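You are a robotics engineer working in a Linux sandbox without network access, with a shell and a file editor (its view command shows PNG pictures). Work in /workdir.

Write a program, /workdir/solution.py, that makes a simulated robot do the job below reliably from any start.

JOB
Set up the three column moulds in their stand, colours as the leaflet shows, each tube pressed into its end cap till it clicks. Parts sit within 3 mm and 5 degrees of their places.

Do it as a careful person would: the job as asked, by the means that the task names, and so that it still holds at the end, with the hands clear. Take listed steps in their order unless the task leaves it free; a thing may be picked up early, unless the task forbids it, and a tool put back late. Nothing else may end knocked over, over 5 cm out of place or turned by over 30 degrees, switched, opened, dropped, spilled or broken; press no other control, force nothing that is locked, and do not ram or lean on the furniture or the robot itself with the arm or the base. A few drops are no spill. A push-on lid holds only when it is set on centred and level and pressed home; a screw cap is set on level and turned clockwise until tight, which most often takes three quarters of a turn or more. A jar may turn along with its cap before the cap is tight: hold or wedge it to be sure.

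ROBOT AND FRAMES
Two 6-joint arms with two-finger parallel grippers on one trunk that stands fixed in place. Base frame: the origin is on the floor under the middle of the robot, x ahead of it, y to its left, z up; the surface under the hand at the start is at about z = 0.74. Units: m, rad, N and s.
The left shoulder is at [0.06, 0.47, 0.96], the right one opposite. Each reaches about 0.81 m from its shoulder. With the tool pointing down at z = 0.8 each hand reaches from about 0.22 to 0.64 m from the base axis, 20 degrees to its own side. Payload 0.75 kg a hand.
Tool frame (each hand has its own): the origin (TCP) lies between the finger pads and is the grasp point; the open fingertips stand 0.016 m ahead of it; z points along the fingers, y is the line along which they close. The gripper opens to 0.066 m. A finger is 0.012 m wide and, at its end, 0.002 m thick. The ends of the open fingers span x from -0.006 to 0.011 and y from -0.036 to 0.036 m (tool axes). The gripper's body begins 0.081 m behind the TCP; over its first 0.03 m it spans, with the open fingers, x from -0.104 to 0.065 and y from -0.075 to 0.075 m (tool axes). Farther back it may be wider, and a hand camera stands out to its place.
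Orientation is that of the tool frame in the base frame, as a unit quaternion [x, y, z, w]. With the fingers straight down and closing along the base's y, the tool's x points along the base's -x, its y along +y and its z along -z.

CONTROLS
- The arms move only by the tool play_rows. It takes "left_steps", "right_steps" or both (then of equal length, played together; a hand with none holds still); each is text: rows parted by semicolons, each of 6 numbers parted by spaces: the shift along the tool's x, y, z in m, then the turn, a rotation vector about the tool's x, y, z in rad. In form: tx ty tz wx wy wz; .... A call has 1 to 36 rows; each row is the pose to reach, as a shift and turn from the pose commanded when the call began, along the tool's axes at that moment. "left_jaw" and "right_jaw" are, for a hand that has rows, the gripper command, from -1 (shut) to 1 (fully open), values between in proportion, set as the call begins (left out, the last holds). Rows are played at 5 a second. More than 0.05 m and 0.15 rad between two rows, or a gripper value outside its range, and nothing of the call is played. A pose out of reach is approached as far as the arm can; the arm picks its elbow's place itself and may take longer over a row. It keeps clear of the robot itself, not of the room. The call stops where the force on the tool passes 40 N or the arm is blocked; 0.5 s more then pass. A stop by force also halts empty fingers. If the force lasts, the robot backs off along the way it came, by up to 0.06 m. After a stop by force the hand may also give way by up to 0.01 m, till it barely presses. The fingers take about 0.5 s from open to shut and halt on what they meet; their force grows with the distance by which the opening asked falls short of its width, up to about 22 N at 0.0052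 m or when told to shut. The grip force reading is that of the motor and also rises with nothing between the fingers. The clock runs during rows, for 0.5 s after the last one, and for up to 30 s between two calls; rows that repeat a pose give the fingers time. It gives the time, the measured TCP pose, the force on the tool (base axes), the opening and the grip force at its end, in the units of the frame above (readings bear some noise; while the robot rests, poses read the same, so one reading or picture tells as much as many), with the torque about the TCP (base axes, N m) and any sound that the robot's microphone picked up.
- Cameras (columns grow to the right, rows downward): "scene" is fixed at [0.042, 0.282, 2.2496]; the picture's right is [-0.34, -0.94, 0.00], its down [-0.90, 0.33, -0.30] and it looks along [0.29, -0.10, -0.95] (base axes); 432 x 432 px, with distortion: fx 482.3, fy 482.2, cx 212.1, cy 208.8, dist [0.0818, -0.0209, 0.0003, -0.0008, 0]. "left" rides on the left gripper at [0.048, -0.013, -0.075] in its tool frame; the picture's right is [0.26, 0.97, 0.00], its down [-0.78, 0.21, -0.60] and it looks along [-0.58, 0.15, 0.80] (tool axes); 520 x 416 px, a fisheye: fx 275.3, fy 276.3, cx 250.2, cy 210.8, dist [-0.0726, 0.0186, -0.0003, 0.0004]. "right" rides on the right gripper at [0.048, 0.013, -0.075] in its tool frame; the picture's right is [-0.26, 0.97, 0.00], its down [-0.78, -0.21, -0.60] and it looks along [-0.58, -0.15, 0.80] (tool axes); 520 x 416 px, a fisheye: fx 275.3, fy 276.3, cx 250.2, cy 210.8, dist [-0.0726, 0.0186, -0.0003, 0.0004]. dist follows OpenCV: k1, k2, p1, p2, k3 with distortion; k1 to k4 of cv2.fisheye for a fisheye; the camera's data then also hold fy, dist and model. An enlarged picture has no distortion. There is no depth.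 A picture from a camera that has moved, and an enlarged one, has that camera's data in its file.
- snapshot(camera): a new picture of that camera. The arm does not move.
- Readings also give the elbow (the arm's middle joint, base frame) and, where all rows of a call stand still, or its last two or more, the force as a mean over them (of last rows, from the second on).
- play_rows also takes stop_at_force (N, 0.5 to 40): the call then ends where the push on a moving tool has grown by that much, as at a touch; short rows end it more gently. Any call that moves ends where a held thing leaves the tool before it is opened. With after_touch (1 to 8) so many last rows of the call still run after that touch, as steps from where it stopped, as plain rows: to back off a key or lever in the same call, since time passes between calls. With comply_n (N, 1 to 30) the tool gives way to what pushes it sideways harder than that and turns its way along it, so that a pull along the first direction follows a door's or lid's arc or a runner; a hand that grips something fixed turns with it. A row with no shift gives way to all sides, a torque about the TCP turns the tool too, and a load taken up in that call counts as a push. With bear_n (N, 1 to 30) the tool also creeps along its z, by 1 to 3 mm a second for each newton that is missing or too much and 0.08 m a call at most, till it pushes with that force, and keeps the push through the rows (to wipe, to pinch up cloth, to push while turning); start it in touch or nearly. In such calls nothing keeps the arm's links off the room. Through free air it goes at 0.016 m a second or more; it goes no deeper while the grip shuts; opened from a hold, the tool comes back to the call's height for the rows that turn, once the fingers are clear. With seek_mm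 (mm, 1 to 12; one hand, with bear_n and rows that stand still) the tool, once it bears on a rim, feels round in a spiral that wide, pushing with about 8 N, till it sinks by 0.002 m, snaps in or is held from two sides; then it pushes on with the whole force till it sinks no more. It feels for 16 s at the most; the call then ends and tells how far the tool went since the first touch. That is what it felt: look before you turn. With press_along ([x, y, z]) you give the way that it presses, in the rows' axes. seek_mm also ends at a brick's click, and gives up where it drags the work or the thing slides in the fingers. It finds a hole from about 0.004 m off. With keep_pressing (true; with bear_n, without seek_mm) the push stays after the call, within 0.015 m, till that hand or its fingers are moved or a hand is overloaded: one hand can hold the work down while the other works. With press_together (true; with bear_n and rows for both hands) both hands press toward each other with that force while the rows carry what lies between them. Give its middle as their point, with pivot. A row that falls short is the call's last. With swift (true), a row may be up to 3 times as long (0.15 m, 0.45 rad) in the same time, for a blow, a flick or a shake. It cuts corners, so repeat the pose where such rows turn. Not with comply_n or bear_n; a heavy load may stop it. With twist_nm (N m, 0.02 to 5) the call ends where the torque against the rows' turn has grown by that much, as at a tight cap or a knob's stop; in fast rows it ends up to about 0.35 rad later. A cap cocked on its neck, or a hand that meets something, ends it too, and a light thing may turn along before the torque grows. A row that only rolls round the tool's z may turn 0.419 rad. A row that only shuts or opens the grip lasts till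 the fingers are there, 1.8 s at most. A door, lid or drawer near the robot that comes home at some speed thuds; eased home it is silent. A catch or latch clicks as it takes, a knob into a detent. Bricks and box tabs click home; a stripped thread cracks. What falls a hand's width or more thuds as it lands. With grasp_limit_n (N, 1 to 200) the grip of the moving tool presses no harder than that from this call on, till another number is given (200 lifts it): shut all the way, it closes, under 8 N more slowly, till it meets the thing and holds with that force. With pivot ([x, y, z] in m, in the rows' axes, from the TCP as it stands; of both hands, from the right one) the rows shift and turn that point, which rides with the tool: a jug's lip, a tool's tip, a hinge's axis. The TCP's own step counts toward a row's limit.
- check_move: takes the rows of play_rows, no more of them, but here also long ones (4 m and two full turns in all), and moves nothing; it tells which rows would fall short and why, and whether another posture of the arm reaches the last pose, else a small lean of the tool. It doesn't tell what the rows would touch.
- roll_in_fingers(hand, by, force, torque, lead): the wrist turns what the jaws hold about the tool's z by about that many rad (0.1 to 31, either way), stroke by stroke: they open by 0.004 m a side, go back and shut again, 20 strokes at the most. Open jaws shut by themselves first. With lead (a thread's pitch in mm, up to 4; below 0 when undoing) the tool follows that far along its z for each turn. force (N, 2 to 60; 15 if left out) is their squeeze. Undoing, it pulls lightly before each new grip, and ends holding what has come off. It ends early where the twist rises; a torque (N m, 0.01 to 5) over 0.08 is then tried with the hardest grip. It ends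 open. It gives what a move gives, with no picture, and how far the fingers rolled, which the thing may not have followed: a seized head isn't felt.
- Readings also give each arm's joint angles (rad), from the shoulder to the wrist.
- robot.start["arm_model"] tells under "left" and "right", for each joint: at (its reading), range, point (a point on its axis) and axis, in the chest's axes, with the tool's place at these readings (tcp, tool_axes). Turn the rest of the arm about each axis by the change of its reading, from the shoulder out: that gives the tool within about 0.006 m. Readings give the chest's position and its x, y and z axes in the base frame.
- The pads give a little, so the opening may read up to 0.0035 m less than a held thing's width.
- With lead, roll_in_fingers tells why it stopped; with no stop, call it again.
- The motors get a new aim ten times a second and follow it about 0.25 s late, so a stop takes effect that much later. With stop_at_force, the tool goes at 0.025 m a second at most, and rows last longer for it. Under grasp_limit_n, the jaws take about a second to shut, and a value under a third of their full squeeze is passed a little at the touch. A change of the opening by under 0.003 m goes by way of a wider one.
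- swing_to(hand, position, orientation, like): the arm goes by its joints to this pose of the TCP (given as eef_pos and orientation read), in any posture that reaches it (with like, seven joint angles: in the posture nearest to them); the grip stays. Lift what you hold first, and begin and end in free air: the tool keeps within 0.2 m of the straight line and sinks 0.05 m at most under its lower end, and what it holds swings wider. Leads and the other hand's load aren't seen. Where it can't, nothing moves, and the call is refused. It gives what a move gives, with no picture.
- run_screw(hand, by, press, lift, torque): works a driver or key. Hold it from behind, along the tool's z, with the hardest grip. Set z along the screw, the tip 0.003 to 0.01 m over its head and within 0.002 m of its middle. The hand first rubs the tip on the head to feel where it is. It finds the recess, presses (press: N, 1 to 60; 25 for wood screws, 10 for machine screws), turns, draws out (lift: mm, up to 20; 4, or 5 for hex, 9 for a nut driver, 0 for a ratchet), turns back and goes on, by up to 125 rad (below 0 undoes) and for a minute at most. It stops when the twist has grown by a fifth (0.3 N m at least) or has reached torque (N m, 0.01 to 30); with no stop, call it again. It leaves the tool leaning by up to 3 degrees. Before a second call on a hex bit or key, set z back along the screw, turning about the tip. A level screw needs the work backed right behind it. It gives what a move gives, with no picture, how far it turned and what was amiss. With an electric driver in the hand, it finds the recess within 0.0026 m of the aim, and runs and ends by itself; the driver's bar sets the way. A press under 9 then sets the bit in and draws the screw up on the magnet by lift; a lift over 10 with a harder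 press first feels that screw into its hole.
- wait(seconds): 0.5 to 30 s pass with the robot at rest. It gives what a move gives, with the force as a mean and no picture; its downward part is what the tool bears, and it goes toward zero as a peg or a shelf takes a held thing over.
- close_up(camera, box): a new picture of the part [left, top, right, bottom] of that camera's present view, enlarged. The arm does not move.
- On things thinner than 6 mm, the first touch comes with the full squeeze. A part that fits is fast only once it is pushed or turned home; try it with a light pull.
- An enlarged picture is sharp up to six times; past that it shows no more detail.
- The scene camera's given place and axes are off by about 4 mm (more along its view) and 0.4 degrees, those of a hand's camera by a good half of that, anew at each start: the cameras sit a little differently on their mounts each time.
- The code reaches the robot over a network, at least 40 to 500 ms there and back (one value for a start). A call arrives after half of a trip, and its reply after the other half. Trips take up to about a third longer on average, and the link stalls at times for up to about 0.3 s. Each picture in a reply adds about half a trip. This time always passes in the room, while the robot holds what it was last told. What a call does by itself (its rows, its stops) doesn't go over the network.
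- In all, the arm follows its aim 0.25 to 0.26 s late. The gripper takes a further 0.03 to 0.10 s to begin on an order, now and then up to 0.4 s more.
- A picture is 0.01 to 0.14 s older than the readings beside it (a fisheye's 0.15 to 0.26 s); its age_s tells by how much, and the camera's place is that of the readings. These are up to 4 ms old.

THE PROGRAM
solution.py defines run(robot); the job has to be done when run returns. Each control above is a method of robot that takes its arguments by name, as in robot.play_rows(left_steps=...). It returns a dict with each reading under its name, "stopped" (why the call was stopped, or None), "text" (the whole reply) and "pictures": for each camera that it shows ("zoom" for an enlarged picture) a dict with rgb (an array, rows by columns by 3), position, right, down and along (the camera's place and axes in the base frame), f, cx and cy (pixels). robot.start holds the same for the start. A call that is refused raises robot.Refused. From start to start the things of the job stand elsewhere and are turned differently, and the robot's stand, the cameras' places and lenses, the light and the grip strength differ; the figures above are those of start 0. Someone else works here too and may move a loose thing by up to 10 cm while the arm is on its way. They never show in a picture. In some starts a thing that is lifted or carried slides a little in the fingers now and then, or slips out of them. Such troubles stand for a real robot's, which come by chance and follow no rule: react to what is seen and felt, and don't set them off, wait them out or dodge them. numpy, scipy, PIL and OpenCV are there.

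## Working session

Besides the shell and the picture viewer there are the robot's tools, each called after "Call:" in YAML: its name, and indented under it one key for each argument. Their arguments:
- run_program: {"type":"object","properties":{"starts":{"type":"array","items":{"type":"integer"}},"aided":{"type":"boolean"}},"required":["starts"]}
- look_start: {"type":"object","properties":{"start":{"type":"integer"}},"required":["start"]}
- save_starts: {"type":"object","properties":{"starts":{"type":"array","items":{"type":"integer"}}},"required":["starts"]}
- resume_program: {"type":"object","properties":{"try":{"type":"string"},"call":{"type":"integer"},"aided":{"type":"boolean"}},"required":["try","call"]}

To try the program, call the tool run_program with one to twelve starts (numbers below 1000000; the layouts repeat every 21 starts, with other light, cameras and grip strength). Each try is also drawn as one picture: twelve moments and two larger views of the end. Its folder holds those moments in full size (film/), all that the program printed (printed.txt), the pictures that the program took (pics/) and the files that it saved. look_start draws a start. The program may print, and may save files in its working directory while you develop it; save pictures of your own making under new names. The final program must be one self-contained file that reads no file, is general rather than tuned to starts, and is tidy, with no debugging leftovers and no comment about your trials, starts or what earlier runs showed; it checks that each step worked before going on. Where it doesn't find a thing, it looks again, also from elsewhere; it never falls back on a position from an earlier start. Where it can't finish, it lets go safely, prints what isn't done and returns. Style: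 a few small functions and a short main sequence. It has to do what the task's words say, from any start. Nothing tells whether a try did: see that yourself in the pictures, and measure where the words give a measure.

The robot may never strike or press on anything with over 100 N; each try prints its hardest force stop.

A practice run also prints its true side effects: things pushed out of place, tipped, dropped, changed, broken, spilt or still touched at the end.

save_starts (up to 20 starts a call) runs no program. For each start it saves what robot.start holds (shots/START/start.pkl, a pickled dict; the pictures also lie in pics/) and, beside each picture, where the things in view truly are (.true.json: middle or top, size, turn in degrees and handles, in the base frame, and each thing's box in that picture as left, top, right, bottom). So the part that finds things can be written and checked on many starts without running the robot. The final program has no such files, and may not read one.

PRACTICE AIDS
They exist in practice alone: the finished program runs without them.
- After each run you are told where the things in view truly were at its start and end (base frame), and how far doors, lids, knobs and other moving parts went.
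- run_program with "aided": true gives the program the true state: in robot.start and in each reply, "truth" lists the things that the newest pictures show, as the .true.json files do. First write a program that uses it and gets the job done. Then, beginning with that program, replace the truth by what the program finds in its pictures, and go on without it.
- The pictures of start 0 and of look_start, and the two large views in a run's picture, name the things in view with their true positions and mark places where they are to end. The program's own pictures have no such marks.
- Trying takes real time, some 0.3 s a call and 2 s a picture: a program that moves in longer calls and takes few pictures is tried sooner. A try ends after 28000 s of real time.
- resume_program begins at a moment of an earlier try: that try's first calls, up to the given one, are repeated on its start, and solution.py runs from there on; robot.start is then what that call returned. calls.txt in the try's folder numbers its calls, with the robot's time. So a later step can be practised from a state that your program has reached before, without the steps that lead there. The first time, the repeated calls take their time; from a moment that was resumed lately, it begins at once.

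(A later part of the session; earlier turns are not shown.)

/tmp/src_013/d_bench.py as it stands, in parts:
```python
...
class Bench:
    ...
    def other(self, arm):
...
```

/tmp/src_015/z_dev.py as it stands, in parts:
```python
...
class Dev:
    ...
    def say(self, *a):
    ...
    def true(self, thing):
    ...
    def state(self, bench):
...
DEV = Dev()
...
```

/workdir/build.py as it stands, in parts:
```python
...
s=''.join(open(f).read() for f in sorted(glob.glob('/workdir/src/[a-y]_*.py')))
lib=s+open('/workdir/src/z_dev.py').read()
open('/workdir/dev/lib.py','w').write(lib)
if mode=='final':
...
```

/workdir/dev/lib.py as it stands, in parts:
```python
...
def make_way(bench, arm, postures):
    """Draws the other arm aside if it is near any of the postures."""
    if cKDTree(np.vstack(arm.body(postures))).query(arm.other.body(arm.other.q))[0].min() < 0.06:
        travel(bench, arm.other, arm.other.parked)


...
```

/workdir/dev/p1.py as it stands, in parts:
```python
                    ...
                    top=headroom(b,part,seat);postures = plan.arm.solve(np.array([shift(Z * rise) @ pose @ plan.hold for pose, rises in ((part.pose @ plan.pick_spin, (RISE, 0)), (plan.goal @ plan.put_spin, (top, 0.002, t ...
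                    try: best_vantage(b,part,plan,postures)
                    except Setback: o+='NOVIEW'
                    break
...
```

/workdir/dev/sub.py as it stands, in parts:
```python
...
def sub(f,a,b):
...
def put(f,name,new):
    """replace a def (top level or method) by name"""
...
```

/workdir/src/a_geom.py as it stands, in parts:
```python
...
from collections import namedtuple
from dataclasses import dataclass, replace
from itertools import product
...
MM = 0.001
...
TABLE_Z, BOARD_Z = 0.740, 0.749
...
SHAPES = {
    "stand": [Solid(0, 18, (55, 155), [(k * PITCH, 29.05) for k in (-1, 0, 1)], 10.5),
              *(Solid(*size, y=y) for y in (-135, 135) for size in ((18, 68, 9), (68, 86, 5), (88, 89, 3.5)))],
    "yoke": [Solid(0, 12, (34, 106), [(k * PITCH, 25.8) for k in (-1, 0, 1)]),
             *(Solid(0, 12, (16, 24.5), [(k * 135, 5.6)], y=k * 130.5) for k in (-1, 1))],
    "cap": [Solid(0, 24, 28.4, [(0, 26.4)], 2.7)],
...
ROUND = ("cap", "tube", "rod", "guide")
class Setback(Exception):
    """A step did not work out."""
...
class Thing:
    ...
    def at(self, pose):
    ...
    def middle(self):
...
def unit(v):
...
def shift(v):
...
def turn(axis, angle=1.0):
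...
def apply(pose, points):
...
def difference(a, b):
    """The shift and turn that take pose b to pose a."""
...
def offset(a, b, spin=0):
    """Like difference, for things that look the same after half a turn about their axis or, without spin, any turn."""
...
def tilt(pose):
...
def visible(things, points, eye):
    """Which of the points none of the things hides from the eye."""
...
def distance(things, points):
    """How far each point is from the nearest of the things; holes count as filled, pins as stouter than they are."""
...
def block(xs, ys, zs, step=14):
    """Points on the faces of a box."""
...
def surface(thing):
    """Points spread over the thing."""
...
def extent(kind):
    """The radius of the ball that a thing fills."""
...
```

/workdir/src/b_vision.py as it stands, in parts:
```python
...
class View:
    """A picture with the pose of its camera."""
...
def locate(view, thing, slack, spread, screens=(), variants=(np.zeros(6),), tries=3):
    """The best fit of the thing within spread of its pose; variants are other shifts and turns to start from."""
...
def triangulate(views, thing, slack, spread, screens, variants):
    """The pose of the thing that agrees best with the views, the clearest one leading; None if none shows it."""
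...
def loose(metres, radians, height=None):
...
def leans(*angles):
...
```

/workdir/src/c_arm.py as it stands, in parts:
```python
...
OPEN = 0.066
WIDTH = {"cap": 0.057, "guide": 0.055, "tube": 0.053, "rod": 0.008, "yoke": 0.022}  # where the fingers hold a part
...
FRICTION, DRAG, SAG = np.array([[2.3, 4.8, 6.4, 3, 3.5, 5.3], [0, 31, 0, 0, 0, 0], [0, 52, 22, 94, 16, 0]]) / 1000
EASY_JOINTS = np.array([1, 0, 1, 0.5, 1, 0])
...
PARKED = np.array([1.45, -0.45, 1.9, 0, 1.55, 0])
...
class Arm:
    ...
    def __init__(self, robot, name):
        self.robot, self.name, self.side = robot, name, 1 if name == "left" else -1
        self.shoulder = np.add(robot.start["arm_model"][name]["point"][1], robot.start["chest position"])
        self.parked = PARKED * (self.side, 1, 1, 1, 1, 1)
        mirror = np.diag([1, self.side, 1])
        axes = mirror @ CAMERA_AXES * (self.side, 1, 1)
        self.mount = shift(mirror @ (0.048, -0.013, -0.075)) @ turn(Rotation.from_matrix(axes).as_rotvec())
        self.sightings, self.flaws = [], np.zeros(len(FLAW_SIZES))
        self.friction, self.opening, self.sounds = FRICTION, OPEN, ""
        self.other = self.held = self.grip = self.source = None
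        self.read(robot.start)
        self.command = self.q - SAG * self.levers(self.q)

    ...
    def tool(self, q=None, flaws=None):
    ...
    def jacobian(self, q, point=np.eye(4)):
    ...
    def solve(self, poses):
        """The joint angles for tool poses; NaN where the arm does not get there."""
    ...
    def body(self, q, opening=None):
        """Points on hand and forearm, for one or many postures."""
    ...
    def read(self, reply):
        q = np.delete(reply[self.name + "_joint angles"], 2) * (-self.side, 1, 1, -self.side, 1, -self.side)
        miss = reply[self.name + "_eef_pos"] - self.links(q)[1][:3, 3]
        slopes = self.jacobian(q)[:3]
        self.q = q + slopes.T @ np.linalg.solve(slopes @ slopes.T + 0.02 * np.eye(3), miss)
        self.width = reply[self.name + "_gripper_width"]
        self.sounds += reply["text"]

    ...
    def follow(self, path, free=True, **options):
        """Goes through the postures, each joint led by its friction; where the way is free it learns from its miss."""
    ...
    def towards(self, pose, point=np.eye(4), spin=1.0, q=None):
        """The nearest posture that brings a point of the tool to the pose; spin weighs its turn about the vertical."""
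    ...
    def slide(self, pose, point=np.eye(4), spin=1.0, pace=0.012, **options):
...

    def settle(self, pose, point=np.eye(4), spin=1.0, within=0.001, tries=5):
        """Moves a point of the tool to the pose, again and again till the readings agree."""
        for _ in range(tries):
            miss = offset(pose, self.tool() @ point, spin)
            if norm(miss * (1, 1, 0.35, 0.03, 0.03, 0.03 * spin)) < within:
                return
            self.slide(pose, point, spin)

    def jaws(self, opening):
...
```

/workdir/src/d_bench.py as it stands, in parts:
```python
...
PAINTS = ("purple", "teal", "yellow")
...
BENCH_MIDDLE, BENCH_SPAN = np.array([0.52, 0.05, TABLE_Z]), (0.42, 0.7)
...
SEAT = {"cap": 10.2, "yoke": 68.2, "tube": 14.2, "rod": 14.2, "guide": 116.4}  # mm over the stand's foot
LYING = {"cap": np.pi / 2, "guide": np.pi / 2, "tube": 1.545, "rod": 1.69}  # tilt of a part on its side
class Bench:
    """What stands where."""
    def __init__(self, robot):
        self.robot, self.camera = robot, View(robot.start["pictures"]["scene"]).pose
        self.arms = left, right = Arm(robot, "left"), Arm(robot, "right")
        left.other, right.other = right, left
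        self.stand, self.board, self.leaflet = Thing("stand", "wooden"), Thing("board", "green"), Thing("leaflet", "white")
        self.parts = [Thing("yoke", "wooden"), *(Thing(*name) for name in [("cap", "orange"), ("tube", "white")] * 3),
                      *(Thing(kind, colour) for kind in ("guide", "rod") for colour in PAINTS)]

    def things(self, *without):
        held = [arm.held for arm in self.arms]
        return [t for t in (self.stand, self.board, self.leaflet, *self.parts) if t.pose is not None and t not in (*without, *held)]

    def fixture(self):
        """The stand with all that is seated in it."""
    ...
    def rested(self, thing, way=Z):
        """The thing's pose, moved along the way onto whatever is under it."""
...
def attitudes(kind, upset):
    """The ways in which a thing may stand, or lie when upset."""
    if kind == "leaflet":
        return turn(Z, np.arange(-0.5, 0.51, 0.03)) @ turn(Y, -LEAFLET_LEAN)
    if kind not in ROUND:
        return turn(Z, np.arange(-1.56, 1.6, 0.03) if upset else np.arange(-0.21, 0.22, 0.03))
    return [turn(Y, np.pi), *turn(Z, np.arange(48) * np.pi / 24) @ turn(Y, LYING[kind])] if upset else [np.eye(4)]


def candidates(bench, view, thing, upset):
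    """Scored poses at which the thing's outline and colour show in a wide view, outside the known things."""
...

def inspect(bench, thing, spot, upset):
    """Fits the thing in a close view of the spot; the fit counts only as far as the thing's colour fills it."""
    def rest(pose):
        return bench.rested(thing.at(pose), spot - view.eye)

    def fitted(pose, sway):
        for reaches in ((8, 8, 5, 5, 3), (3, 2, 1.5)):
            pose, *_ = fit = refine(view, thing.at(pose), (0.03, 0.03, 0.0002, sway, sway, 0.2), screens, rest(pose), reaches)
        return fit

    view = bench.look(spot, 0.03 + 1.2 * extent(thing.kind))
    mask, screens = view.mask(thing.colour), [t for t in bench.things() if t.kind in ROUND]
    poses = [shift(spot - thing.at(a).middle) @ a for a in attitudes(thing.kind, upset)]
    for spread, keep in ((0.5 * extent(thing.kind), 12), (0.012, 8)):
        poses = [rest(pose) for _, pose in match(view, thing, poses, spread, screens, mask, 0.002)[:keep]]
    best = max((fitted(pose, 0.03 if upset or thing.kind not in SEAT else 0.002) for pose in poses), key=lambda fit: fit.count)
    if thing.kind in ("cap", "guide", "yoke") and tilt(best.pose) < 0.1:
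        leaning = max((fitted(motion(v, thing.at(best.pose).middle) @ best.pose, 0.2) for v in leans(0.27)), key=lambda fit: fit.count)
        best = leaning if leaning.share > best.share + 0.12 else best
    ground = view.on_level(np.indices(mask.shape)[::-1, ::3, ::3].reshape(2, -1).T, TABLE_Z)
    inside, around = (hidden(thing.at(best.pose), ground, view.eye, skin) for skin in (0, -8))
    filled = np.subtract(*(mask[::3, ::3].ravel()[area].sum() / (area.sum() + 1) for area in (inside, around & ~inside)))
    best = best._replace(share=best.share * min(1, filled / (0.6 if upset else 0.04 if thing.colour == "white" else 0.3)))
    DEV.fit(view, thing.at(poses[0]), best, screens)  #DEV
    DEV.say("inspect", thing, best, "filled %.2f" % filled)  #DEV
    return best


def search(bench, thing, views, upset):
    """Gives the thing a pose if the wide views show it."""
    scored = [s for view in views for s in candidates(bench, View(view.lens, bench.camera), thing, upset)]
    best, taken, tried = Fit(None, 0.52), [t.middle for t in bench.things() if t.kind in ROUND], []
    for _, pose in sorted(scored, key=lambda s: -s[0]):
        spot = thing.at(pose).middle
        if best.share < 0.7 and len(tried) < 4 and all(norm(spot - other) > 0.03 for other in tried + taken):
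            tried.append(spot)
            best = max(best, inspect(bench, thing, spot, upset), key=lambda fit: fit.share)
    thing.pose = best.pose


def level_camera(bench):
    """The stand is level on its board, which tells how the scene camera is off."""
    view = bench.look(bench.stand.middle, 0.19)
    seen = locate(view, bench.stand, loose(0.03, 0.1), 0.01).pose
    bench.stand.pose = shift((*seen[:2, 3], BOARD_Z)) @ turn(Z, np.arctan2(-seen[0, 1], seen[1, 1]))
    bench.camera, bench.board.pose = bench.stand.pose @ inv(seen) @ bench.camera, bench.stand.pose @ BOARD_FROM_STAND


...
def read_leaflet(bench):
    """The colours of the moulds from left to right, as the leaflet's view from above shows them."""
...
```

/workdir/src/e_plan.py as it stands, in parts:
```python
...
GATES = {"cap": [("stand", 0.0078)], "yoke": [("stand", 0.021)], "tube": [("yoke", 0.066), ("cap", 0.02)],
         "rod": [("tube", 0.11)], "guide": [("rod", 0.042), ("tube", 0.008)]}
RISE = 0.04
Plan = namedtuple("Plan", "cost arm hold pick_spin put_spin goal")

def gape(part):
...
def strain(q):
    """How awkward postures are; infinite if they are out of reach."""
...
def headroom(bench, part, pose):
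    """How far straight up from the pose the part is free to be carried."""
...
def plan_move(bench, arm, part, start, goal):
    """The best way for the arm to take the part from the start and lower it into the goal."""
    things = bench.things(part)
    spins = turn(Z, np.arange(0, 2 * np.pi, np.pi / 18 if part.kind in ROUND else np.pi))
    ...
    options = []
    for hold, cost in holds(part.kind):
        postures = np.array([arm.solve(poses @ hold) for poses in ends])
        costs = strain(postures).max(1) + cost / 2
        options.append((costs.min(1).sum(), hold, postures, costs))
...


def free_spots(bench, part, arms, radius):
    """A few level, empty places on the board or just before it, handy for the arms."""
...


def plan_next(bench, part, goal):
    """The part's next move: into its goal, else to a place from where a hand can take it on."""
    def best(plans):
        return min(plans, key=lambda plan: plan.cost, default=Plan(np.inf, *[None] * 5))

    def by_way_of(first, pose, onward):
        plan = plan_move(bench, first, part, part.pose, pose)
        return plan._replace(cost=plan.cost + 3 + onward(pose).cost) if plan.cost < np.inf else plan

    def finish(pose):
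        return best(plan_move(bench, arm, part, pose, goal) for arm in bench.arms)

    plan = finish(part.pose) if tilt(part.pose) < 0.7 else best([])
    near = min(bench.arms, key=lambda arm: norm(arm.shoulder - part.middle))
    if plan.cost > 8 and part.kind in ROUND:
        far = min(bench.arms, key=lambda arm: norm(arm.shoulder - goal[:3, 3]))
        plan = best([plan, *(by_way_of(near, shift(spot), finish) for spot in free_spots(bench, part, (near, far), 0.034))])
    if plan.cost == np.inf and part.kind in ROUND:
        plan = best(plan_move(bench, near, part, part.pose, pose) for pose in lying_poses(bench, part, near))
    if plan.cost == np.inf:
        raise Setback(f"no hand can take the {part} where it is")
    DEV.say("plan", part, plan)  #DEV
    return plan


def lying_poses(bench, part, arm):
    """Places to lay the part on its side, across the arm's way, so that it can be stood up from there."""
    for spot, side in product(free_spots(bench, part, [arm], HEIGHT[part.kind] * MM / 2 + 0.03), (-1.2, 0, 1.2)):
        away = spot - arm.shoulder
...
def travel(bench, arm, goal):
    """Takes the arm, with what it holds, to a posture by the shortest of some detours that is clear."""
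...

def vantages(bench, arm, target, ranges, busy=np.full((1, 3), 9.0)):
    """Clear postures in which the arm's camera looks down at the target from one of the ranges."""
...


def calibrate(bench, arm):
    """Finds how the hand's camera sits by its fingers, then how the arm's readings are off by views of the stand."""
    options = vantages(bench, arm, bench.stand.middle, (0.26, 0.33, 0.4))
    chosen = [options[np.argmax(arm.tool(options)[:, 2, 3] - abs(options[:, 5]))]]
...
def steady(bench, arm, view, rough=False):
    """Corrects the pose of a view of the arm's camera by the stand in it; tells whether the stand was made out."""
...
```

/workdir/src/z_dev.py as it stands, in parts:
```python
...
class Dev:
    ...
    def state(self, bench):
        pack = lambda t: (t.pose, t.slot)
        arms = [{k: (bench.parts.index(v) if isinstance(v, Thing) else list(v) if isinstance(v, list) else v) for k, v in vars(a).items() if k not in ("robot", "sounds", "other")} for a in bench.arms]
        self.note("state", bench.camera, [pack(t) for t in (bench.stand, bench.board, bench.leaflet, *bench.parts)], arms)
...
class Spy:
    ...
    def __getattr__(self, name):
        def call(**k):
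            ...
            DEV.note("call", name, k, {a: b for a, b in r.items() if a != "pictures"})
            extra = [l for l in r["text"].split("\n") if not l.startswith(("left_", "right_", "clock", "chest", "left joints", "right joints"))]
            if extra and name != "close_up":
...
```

```bash
cd /workdir && cat > /tmp/e2.py <<'EOF'
import sys;sys.path.insert(0,'/workdir/dev')
from sub import *
put('c_arm.py','wriggle','''
    def wriggle(self, mouth, spin, width):
        """Lowers what it holds into the mouth, circling by the easy joints alone so that it finds its way in."""
        rows, corners = np.arange(33), [self.q, *(self.towards(shift(Z * z) @ mouth, self.grip, spin) for z in (0.001, -0.0075))]
        path = np.stack([np.interp(rows, (-1, 3, 24), joint) for joint in np.transpose(corners)], 1)
        sweep = np.interp(rows, (2, 6, 28, 32), (0, 0.6 * width, width, 0)) * (0.65 * np.exp(0.8j * rows) + 0.35 * np.exp(0.35j * rows))
        slopes = self.jacobian(path[-1], self.grip)[:3] * EASY_JOINTS
        easy = slopes.T @ inv(slopes @ slopes.T + 0.0003 * np.eye(3))
        self.follow(path + np.c_[sweep.real, sweep.imag] @ easy.T[:2] * EASY_JOINTS, free=False)

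    def rise(self, height, inward=0.0):
        self.slide(shift(Z * height + inward * unit((self.shoulder - self.tool()[:3, 3]) * (1, 1, 0))) @ self.tool())
''')
sub('c_arm.py','within=0.001, tries=5','within=0.001, tries=4')

sub('d_bench.py','''*(Thing(kind, colour) for kind in ("guide", "rod") for colour in PAINTS)]
''','''*(Thing(kind, colour) for kind in ("guide", "rod") for colour in PAINTS)]
        self.setbacks, self.dice = 0, np.random.default_rng(0)

    def whim(self):
        """A random cost that grows with each setback, so that the next try goes another way."""
        return self.dice.uniform(0, min(3, self.setbacks) / 2)
''')
sub('d_bench.py','return [turn(Y, np.pi), *turn(Z','return [np.eye(4), turn(Y, np.pi), *turn(Z')
sub('d_bench.py','def inspect(bench, thing, spot, upset):','def inspect(bench, look, thing, spot, upset):')
sub('d_bench.py','view = bench.look(spot, 0.03 + 1.2','view = look(spot, 0.03 + 1.2')
sub('d_bench.py','def search(bench, thing, views, upset):','def search(bench, look, thing, views, upset):')
sub('d_bench.py','candidates(bench, View(view.lens, bench.camera), thing, upset)]','candidates(bench, view, thing, upset)]')
sub('d_bench.py','inspect(bench, thing, spot, upset), key','inspect(bench, look, thing, spot, upset), key')
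sub('d_bench.py','    bench.camera, bench.board.pose = bench','    bench.camera[:], bench.board.pose = bench')
put('d_bench.py','survey','''
def outlooks(bench):
    """Yields a way to look and where to: with the scene camera past the parked arms, then with the hands' cameras."""
    for waist in (PARKED[0], 2.0):
        park(bench, waist)
        yield bench.look, [BENCH_MIDDLE + (x, y, 0) for x in (-0.16, 0.16) for y in (-0.43, 0, 0.43)]
    for arm in (arm for arm in bench.arms if arm.sightings):
        for spot in (apply(bench.board.pose, np.array([x, arm.side * y, 0])) for y in (0.45, 0.15) for x in (-0.1, 0.15)):
            travel(bench, arm, max(vantages(bench, arm, spot, (0.38,)), key=lambda q: arm.tool(q)[2, 3], default=arm.q))
            yield arm.look, [spot]
        park(bench)


def survey(bench):
    """Looks for every thing that has no pose, from one outlook after another."""
    def missing():
        return [t for t in (bench.stand, bench.leaflet, *bench.parts) if t.pose is None]

    for look, spots in outlooks(bench):
        views = [look(spot, 0.32) for spot in spots]
        for upset, thing in product((False, True), missing()):
            if thing.pose is None and (thing is bench.stand or bench.stand.pose is not None):
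                search(bench, look, thing, views, upset)
            if bench.board.pose is None and bench.stand.pose is not None:
                level_camera(bench)
        DEV.say("SURVEY missing", *missing())  #DEV
        if not missing():
            return
    if bench.leaflet.pose is None:
        raise Setback(f"the {missing()[0]} is not to be seen")
''')

sub('e_plan.py','costs = strain(postures).max(1) + cost / 2','costs = strain(postures).max(1) + (cost + bench.whim()) / 2')
put('e_plan.py','free_spots','''
def free_poses(bench, part, arms, attitude, count):
    """A few level, empty places for the part in that attitude, on the board or just before it, handy for the arms."""
    half = np.multiply(SHAPES["board"][0].size, MM)
    spots = apply(bench.board.pose, block((-186, 114), (-400, 400), (0, 0), 20) * MM)
    centred = shift(-part.at(attitude).middle * (1, 1, 0)) @ attitude
    ground = spots[:, None] + surface(part.at(centred))[::2] * (1, 1, 0)
    flat = apply(inv(bench.board.pose), ground)[..., :2]
    on_board, before = (abs(flat) < half - 0.005).all((1, 2)), (abs(flat[..., 0] + half[0] + 0.036) < 0.03).all(1)
    battens = Thing("battens", "wooden", bench.board.pose @ shift((-0.085, 0, 0)))
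    space = distance([battens, *bench.things(part, bench.board)], ground + Z * 0.004).min(1)
    cost = np.max([abs(norm((spots - arm.shoulder)[:, :2], axis=1) - 0.45) for arm in arms], axis=0) + 0.2 * np.exp(-space / 0.02)
    chosen = []
    for k in np.argsort(cost + 0.06 * before):
        if (on_board | before)[k] and space[k] > 0.01 and len(chosen) < count and all(norm(spots[k] - spot) > 0.05 for spot in chosen):
            chosen.append(spots[k])
    return [bench.rested(part.at(shift(spot) @ centred)) for spot in chosen]
''')
put('e_plan.py','plan_next','''
def plan_next(bench, part, goal):
    """The part's next move: into its goal, else upright to where a hand can take it on, else laid so that it can be stood up."""
    def best(plans):
        return min(plans, key=lambda plan: plan.cost, default=Plan(np.inf, *[None] * 5))

    def by_way_of(pose, onward):
        plan = plan_move(bench, near, part, part.pose, pose)
        return plan._replace(cost=plan.cost + 3 + onward(pose).cost) if plan.cost < np.inf else plan

    def finish(pose):
        return best(plan_move(bench, arm, part, pose, goal) for arm in bench.arms)

    def stand_up(pose):
        return best(plan_move(bench, near, part, pose, upright) for upright in free_poses(bench, part, [near], np.eye(4), 2))

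    near, far = (min(bench.arms, key=lambda arm: norm(arm.shoulder - pose[:3, 3])) for pose in (part.pose, goal))
    plan = finish(part.pose) if tilt(part.pose) < 0.7 else best([])
    if plan.cost > 5 and part.kind in ROUND:
        plan = best([plan, *(by_way_of(pose, finish) for pose in free_poses(bench, part, (near, far), np.eye(4), 4))])
    if plan.cost == np.inf and part.kind in ROUND:
        lying = turn(Z, np.arange(8) * np.pi / 4) @ turn(Y, LYING[part.kind])
        plan = best(by_way_of(pose, stand_up) for attitude in lying for pose in free_poses(bench, part, [near], attitude, 2))
    if plan.cost == np.inf:
        raise Setback(f"no hand can take the {part} where it is")
    DEV.say("plan", part, plan)  #DEV
    return plan
''')
put('e_plan.py','lying_poses','')
sub('e_plan.py','''def vantages(bench''','''def park(bench, waist=PARKED[0]):
    """Lifts the hands over all that may stand on the table and swings them aside."""
    for arm in sorted(bench.arms, key=lambda arm: -arm.tool()[2, 3]):
        low = TABLE_Z + 0.19 - arm.tool()[2, 3]
        if low > 0:
            arm.rise(low, low / 4)
        travel(bench, arm, np.r_[arm.side * waist, PARKED[1:]])


def vantages(bench''')
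sub('z_dev.py','"left joints", "right joints"))]','"left joints", "right joints", "stops so far"))]')
EOF
python3 /tmp/e2.py && cat > src/f_job.py <<'EOF'


# ---------------------------------------------------------------- watching

def best_vantage(bench, watcher, part, postures):
    """The posture from which the watcher sees most of the part, past the other arm in its postures."""
    points = surface(part)
    screens = bench.things(bench.board) + watcher.other.screens(postures[-1], WIDTH[part.kind])
    busy = np.vstack([*watcher.other.body(postures, OPEN), points + Z * 0.03])
    options = vantages(bench, watcher, part.pose[:3, 3], np.add((0.16, 0.2, 0.25, 0.31, 0.39), 0.6 * extent(part.kind)), busy)

    def merit(q):
        eye = (watcher.tool(q) @ watcher.mount)[:3, 3]
        sight = eye - part.pose[:3, 3]
        effort = 0.04 * norm(q - watcher.q) + 0.05 * strain(q) + 0.15 * bench.whim()
        return visible(screens, points, eye).mean() - 1.5 * norm(sight) - abs(unit(sight)[2] - 0.8) - effort

    DEV.say("vantages", len(options))  #DEV
    return max(options, key=merit, default=watcher.parked)


def both_views(bench, part, centre):
    """The views of both hands' cameras, set right by the stand in them."""
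    views = [(arm, arm.look(centre, max(0.1, extent(part.kind)))) for arm in bench.arms]
    return [view for arm, view in views if steady(bench, arm, view)]


def watch(bench, arm, target, mouth):
    """How far the held part is off the target's mouth; each view is first shifted to agree with the target."""
    part = arm.held
    views = both_views(bench, part, (mouth[:3, 3] + part.middle) / 2)
    for view in views * (target is not bench.stand):
        seen = locate(view, target, loose(0.001, 0.005, 0.0003), 0.003, bench.screens(target))
        DEV.say("  target", view.lens.get("number"), target, seen, difference(seen.pose @ inv(target.pose) @ mouth, mouth))  #DEV
        if seen.share > 0.5:
            view.pose = shift(mouth[:3, 3] - apply(seen.pose @ inv(target.pose), mouth[:3, 3])) @ view.pose
    for spread, variants in ((0.008, leans(0.08)), (0.02, leans(0.15, 0.3))):
        pose = triangulate(views, part, loose(0.003, 0.05), spread, bench.screens(part), variants)
        if pose is not None:
            part.pose, arm.grip = pose, inv(arm.tool()) @ pose
            DEV.say("OFF", part, target.kind, difference(pose, mouth), DEV.true(part))  #DEV
            return offset(pose, mouth, part.kind not in ROUND)
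    raise Setback(f"the {part} can't be made out over its place")


def sits(part, seat):
    return part.pose is not None and abs(offset(part.pose, seat) / loose(0.0025, 0.045, 0.002)).max() < 1


def check_seat(bench, part, slot):
    """Looks for the part in the slot and notes it as seated if it sits there; a tube has to have clicked."""
    seat = part.pose = bench.seat(part.kind, slot)
    sway = 0.002 if part.kind == "rod" else 0.05
    pose = triangulate(both_views(bench, part, part.middle), part, loose(0.002, sway), 0.008, bench.screens(part), leans(2 * sway))
    part.pose = pose
    DEV.say("PLACED", part, pose is not None and offset(pose, seat), DEV.true(part.at(seat)))  #DEV
    if part.kind == "tube" and bench.arms[0].clicked:
        part.pose, part.slot = pose if sits(part, seat) else seat, slot
    elif part.kind != "tube" and sits(part, seat):
        part.slot = slot


def eyed(bench, arm, part, slack, spread, variants=leans()):
    """The part's pose as the camera of the hand over it shows it."""
    view = arm.look((part.middle + arm.tool()[:3, 3]) / 2, 0.03 + extent(part.kind))
    fit = locate(view, part, slack, spread, bench.screens(part), variants)
    DEV.say("eyed", part, fit, difference(fit.pose, part.pose))  #DEV
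    if fit.share < 0.5:
        part.pose = None
        raise Setback(f"the {part} is not where it was")
    return fit.pose


# ---------------------------------------------------------------- handling

def take(bench, part, plan):
    """Shuts the hand on the part under it."""
    arm, hold = plan.arm, plan.pick_spin @ plan.hold
    arm.jaws(gape(part))
    part.pose = eyed(bench, arm, part, loose(0.008, 0.1, 0.003), 0.02, leans(0.2) if part.kind in ("cap", "guide") else leans())
    arm.settle(shift(Z * 0.02) @ part.pose @ hold, within=0.002)
    part.pose = eyed(bench, arm, part, loose(0.003, 0.03), 0.004)
    arm.settle(part.pose @ hold, within=0.0015)
    arm.jaws(0)
    DEV.say("shut %.4f" % arm.width, difference(arm.tool(), part.pose @ hold))  #DEV
    if abs(arm.width + 0.002 - WIDTH[part.kind]) > min(0.007, WIDTH[part.kind] / 2):
        arm.jaws(gape(part))
        raise Setback(f"the fingers have missed the {part}")
    arm.held, arm.grip, arm.source = part, inv(arm.tool()) @ part.pose, (part.pose, arm.q)


def carry(bench, arm, goal, posture):
    """Lifts the held part and brings it over the goal, with the arm near the posture."""
    arm.rise(headroom(bench, arm.held, arm.held.pose))
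    travel(bench, arm, arm.towards(shift(Z * headroom(bench, arm.held, goal)) @ goal, arm.grip, q=posture))


def release(arm):
    arm.follow([arm.q], free=False)
    part, arm.held = arm.held, None
    arm.jaws(gape(part))


def set_down(arm, pose):
    arm.settle(shift(Z * 0.006) @ pose, arm.grip, within=0.002)
    arm.slide(shift(Z * -0.001) @ pose, arm.grip, pace=0.002, free=False)
    release(arm)
    arm.rise(RISE)


def gates(bench, part, goal, slot):
    """Yields what the part has to go into or over on its way down, each with the part's pose as it gets there."""
    for kind, height in GATES[part.kind]:
        target = next(t for t in (bench.stand, *bench.parts) if t.kind == kind and (t.slot == slot or kind not in ROUND))
        astray = np.eye(4) if target is bench.stand else target.pose @ inv(bench.seat(kind, target.slot))
        mouth = shift(Z * height) @ goal
        mouth[:2, 3] = apply(astray, mouth[:3, 3])[:2]
        yield target, mouth


def thread(bench, arm, target, mouth):
    """Lines the held part up just over the target's mouth and lowers it till it has gone in."""
    part = arm.held
    spin = 0.3 if part.kind in ROUND else 4
    for width in (0.002, 0.0025, 0.003, 0.002, 0.004, 0.003):
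        for _ in range(3):
            arm.settle(shift(Z * HOVER) @ mouth, arm.grip, spin, 0.0013, 3)
            if norm(watch(bench, arm, target, mouth) * (1, 1, 0.1, 0.05, 0.05, 0.12)) < 0.002:
                break
        arm.wriggle(mouth, spin, width)
        miss = watch(bench, arm, target, mouth)
        if miss[2] < -0.002 - norm(miss[3:5]) * WIDTH[part.kind]:
            return
        DEV.say("MISSED", part, target.kind)  #DEV
    raise Setback(f"the {part} does not go into its place")


def push_home(arm, seat):
    """Lowers the held part into its seat and lets go; a tube is pressed harder and harder till it clicks."""
    for depth in (0.002, 0.006, 0.01, 0.016, 0.024, 0.034):
        arm.slide(shift(Z * -depth) @ seat, arm.grip, 0.3, 0.005, free=False)
        DEV.say("press", depth, offset(arm.tool() @ arm.grip, seat))  #DEV
        if arm.held.kind != "tube" or arm.clicked:
            break
    release(arm)


def insert(bench, arm, goal, slot):
    """Brings the held part down into its seat while the other hand watches."""
    steps = list(gates(bench, arm.held, goal, slot))
    postures = np.array([arm.q, arm.towards(goal, arm.grip), arm.towards(steps[0][1], arm.grip)])
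    travel(bench, arm.other, best_vantage(bench, arm.other, arm.held.at(shift(Z * HOVER) @ steps[0][1]), postures))
    watch(bench, arm, *steps[0])
    for target, mouth in steps:
        thread(bench, arm, target, mouth)
    push_home(arm, shift(Z * (goal - mouth)[2, 3]) @ mouth)


def move(bench, part, slot):
    """Takes the part one move on toward its slot."""
    seat = bench.seat(part.kind, slot)
    plan = plan_next(bench, part, seat)
    arm, goal = plan.arm, plan.goal @ plan.put_spin @ inv(plan.pick_spin)
    postures = arm.solve(np.array([shift(Z * rise) @ pose @ plan.pick_spin @ plan.hold for pose, rise in (
        (part.pose, RISE), (part.pose, 0), (goal, headroom(bench, part, goal)), (goal, 0.002))]))
    if cKDTree(np.vstack(arm.body(postures))).query(arm.other.body(arm.other.q))[0].min() < 0.06:
        travel(bench, arm.other, arm.other.parked)
    travel(bench, arm, postures[0])
    take(bench, part, plan)
    if not sits(part, seat):
        carry(bench, arm, goal, postures[2])
    if plan.goal is not seat:
        return set_down(arm, goal)
    with suppress(Slip):
        push_home(arm, part.pose) if sits(part, seat) else insert(bench, arm, goal, slot)
    arm.rise(RISE)
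    check_seat(bench, part, slot)
    if part.pose is None:
        raise Setback(f"the {part} is not in its place")


def let_go(bench):
    """Puts back whatever a hand still holds, and parks the arms."""
    for arm in bench.arms:
        if arm.held:
            travel(bench, arm.other, arm.other.parked)
            with suppress(Slip):
                carry(bench, arm, *arm.source)
                set_down(arm, arm.source[0])
    park(bench)


# ---------------------------------------------------------------- the job

def start_over(bench, spare, slot):
    """Finds all loose parts anew; a spare part that stays missing is looked for in the slot."""
    let_go(bench)
    for part in bench.parts:
        part.pose = None if part.slot is None else part.pose
    survey(bench)
    for part in [part for part in spare if part.pose is None][:1]:
        for arm in bench.arms:
            travel(bench, arm, best_vantage(bench, arm, part.at(bench.seat(part.kind, slot)), arm.other.q[None]))
        check_seat(bench, part, slot)


def install(bench, spare, slot):
    """Seats one of the spare parts in the slot, starting over after each setback."""
    bench.setbacks, upset = 0, False
    for arm in bench.arms:
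        arm.clicked = False
    for _ in range(14):
        try:
            if upset or all(part.pose is None for part in spare):
                start_over(bench, spare, slot)
            else:
                seat = bench.seat(spare[0].kind, slot)
                move(bench, min((part for part in spare if part.pose is not None), key=lambda part: norm((part.pose - seat)[:3, 3])), slot)
            upset = False
        except Setback as setback:
            DEV.say("SETBACK", setback)  #DEV
            print(f"Trying again: {setback}.")
            bench.setbacks, upset = bench.setbacks + 1, True
        DEV.state(bench)  #DEV
        if any(part.slot == slot for part in spare):
            return
    raise Setback(f"the {spare[0]} could not be put into its place")


def assemble(bench, colours):
    """Seats the parts kind by kind; the slot farthest from where they wait comes first."""
    for kind in SEAT:
        parts = [part for part in bench.parts if part.kind == kind]
        leftward = sum(part.middle[1] - bench.stand.middle[1] for part in parts if part.pose is not None)
        for slot in (1,) if kind == "yoke" else (2, 1, 0) if leftward > 0 else (0, 1, 2):
            if any(part.slot == slot for part in parts): continue  #DEV
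            install(bench, [part for part in parts if part.slot is None and (part.colour == colours[slot] or part.colour not in PAINTS)], slot)


def run(robot):
    bench = Bench(robot)
    try:
        survey(bench)
        colours = read_leaflet(bench)
        for arm in bench.arms:
            calibrate(bench, arm)
        DEV.state(bench)  #DEV
        assemble(bench, colours)
    except (Setback, robot.Refused) as reason:
        DEV.say("GIVEUP", reason)  #DEV
        print(f"Stopping: {reason}. Not in place: {', '.join(str(part) for part in bench.parts if part.slot is None)}.")
    for _ in range(3):
        with suppress(Setback, robot.Refused):
            return let_go(bench)
EOF
cat > /tmp/e3.py <<'EOF'
import sys;sys.path.insert(0,'/workdir/dev')
from sub import *
sub('a_geom.py','from dataclasses','from contextlib import suppress\nfrom dataclasses')
sub('c_arm.py','self.friction, self.opening, self.sounds = FRICTION, OPEN, ""','self.friction, self.opening, self.clicked = FRICTION, OPEN, False')
sub('c_arm.py','self.sounds += reply["text"]','self.clicked |= any(sound in reply["text"].partition("heard:")[2] for sound in ("snap", "click"))')
sub('e_plan.py','RISE = 0.04\n','RISE, HOVER = 0.04, 0.006\n')
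sub('e_plan.py','''    options = vantages(bench, arm, bench.stand.middle, (0.26''','''    travel(bench, arm.other, arm.other.parked)
    options = vantages(bench, arm, bench.stand.middle, (0.26''')
sub('z_dev.py','("robot", "sounds", "other")','("robot", "other")')
EOF
python3 /tmp/e3.py && python3 build.py dev && cd dev && python3 - <<'EOF'
s=open('p1.py').read()
s=s.replace("""                    try: best_vantage(b,part,plan,postures)
                    except Setback: o+='NOVIEW'""","""                    p0=part.pose;part.pose=None;w=plan.arm.other;q=best_vantage(b,w,part.at(shift(Z*(top-.014))@seat),postures[2:]);part.pose=p0
                    e=(w.tool(q)@w.mount)[:3,3]-seat[:3,3]-Z*top;o+='NOVIEW' if q is w.parked else f'v{norm(e)*100:.0f}/{np.degrees(np.arcsin(unit(e)[2])):.0f}'""")
open('p1.py','w').write(s)
EOF
export OMP_NUM_THREADS=1 && (python3 p1.py 43 44 45 46 47 49 & python3 p1.py 52 55 56 57 60 61; wait)
```

```text
1336 lines
52: cap2[l4.0 h27 48]v26/51 cap1[l2.3 h28 32]v26/43 cap0[l3.5 h28 32]v40/35 yoke1[l1.1 h17 40]v28/52 tube2[l1.3 h108 56]v28/51 tube1[l0.7 h108 40]v28/51 tube0[l0.3 h108 32]v28/51 rod0[r3.5 h137 24][l0.5 h138 40]v29/51 rod1[l3.5 h137 64]v35/51 rod2[r1.6 h138 56]v24/51 guide0[r5.2 h24 -16][l1.5 h26 32]v26/42 guide1[r6.8 h24 -16][l3.1 h26 48]v32/51 guide2[r2.4 h26 48]v26/52 10s
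55: cap2[l2.1 h24 -32]v32/52 cap1[l2.0 h28 16]v32/44 cap0[l1.8 h26 -16]v40/35 yoke1[l0.6 h17 16]v28/51 tube2[l0.4 h108 32]v28/51 tube1[l0.2 h108 24]v28/43 tube0[l0.1 h108 24]v28/51 rod0[l0.4 h138 32]v29/51 rod1[r7.7 h107 -64][l0.4 h138 32]v29/51 rod2[r1.5 h138 56]v24/51 guide0[l1.3 h26 24]v26/42 guide1[r5.2 h26 8][l1.4 h26 24]v32/51 guide2[r1.9 h26 48]v26/52 14s
56: cap2[l2.2 h28 32]v32/52 cap1[l2.0 h28 24]v32/52 cap0[l2.1 h26 -16]v40/35 yoke1[l0.7 h17 24]v28/52 tube2[l0.6 h108 40]v28/52 tube1[l0.3 h108 32]v28/51 tube0[l0.2 h108 24]v28/43 rod0[r3.5 h137 24][l0.3 h138 32]v29/51 rod1[r1.7 h130 -64]v24/51 rod2[r10.2 h52 72][r1.0 h138 48]v24/51 guide0[r5.0 h26 8][l1.2 h26 24]v26/43 guide1[r5.5 h24 -16][l1.7 h26 24]v32/51 guide2[r1.6 h26 40]v26/51 18s
57: cap2[l2.0 h25 -24]v26/51 cap1[l1.9 h25 -24]v26/43 cap0[l1.7 h26 -16]v40/44 yoke1[l0.6 h16 8]v28/52 tube2[l0.3 h108 24]v23/43 tube1[l0.1 h108 16]v23/35 tube0[l6.5 h88 88][l0.1 h108 16]v34/51 rod0[r1.7 h130 -64]v24/51 rod1[r1.0 h131 -56]v24/51 rod2[l0.5 h138 40]v29/52 guide0[r5.0 h26 16][l1.2 h26 16]v32/44 guide1[r2.0 h21 -40]v21/50 guide2[r1.6 h22 -32]v21/50 15s
60: cap2[l2.4 h28 32]v32/52 cap1[l2.0 h28 24]v32/51 cap0[l2.3 h25 -24]v40/35 yoke1[l0.7 h17 24]v28/52 tube2[l0.7 h108 40]v28/52 tube1[l0.3 h108 32]v28/51 tube0[l0.2 h108 24]v28/43 rod0[r3.3 h137 24][l0.3 h138 32]v29/51 rod1[r1.8 h130 -64]v24/51 rod2[r1.0 h138 48]v24/51 guide0[r5.0 h23 -24][l1.2 h26 24]v26/43 guide1[r5.4 h26 16][l1.8 h26 32]v21/34 guide2[r1.9 h26 40]v26/51 14s
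61: cap2[l7.6 h26 -16][r4.0 h27 48]v32/52 cap1[l2.9 h28 40]v26/51 cap0[l4.1 h27 48]v32/51 yoke1[l1.6 h16 48]v28/52 tube2[l2.3 h101 -64]v28/51 tube1[l1.0 h108 48]v28/52 tube0[l0.6 h108 40]v28/51 rod0[r4.5 h138 48][l0.8 h138 48]v24/51 rod1[r2.1 h130 -64]v20/50 rod2[r1.1 h138 48]v29/51 guide0[r5.4 h26 8][l1.6 h26 40]v26/51 guide1[r8.4 h24 -16][l4.8 h26 48]v26/42 guide2[r2.0 h26 48]v26/51 13s
43: cap2[l2.4 h28 32]v32/52 cap1[l2.1 h28 24]v32/51 cap0[l2.3 h25 -24]v40/35 yoke1[l0.7 h17 24]v28/52 tube2[l0.7 h108 40]v28/52 tube1[l0.3 h108 32]v28/51 tube0[l3.9 h108 48][l0.2 h108 24]v28/43 rod0[r3.4 h137 24][l0.3 h138 32]v29/51 rod1[r16.6 h41 136][r8.1 h53 64][l0.5 h138 40]v29/52 rod2[r1.1 h138 48]v24/51 guide0[r5.0 h26 16][l1.2 h26 24]v26/42 guide1[r5.7 h26 8][l1.9 h26 32]v26/42 guide2[r1.7 h20 -48]v21/50 38s
44: cap2[l2.0 h25 -24]v26/51 cap1[l1.9 h26 -16]v26/51 cap0[l1.6 h26 -16]v32/35 yoke1[l0.6 h16 8]v29/35 tube2[l0.2 h108 24]v28/43 tube1[l0.1 h108 16]v34/51 tube0[l3.9 h108 48][l0.1 h108 16]v34/51 rod0[r3.3 h137 24][l0.2 h137 24]v29/51 rod1[r2.2 h130 -64]v24/51 rod2[r1.1 h138 48]v24/51 guide0[l1.2 h26 24]v26/42 guide1[r5.0 h24 -16][l1.3 h26 24]v32/51 guide2[r2.0 h26 48]v21/50 14s
45: cap2[l3.8 h27 48]v26/52 cap1[l2.2 h28 32]v32/52 cap0[l3.5 h24 -32]v32/51 yoke1[l1.1 h17 40]v28/52 tube2[l1.2 h108 56]v28/52 tube1[l0.6 h108 40]v28/52 tube0[l4.0 h108 48][l0.3 h108 32]v28/51 rod0[r2.1 h129 -72]v24/51 rod1[r1.1 h138 48]v24/51 rod2[r0.8 h132 -48]v20/50 guide0[r5.1 h26 16][l1.3 h26 32]v26/43 guide1[r2.7 h21 -40]v21/50 guide2[r1.4 h21 -40]v21/50 11s
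46: cap2[l3.4 h28 40]v32/52 cap1[l2.2 h28 32]v32/52 cap0[l3.3 h24 -32]v32/51 yoke1[l1.0 h17 32]v28/52 tube2[l1.0 h108 48]v28/52 tube1[l0.5 h108 40]v28/52 tube0[l4.2 h108 48][l0.3 h108 24]v23/41 rod0[r2.4 h129 -72]v24/51 rod1[r1.2 h130 -64]v29/51 rod2[r0.8 h138 40]v24/51 guide0[r5.1 h26 16][l1.3 h26 32]v26/43 guide1[r3.5 h26 48]v26/52 guide2[r1.5 h21 -40]v21/50 12s
47: cap2[l5.8 h26 -16][r2.2 h28 32]v32/51 cap1[l2.6 h28 40]v32/52 cap0[l4.0 h27 48]v32/51 yoke1[r0.9 h17 32]v28/52 tube2[l2.2 h101 -64]v28/52 tube1[l0.8 h108 48]v28/52 tube0[l0.5 h108 40]v28/51 rod0[r1.3 h131 -56]v24/51 rod1[r0.8 h138 40]v24/51 rod2[r0.6 h138 32]v29/51 guide0[r3.7 h26 48]v26/52 guide1[r2.0 h21 -40]v21/50 guide2[r1.6 h26 24]v26/43 11s
49: cap2[l4.2 h27 48]v26/60 cap1[l2.4 h28 32]v32/52 cap0[l3.7 h24 -32]v32/44 yoke1[l1.1 h17 40]v28/52 tube2[l1.4 h108 56]v28/51 tube1[l0.7 h108 40]v28/52 tube0[l0.3 h108 32]v28/51 rod0[r3.6 h137 24][l0.5 h138 40]v29/51 rod1[l1.0 h138 48]v29/51 rod2[r1.5 h138 56]v24/51 guide0[r5.2 h26 8][l1.4 h26 32]v26/42 guide1[r7.1 h26 16][l3.3 h26 48]v32/51 guide2[r2.2 h26 48]v26/52 9s
```

```bash
cd /workdir
cp -r src /tmp/src_018; free -m | head -2
```

```text
               total        used        free      shared  buff/cache   available
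Mem:            3984         295        3662          13         250        3688
```

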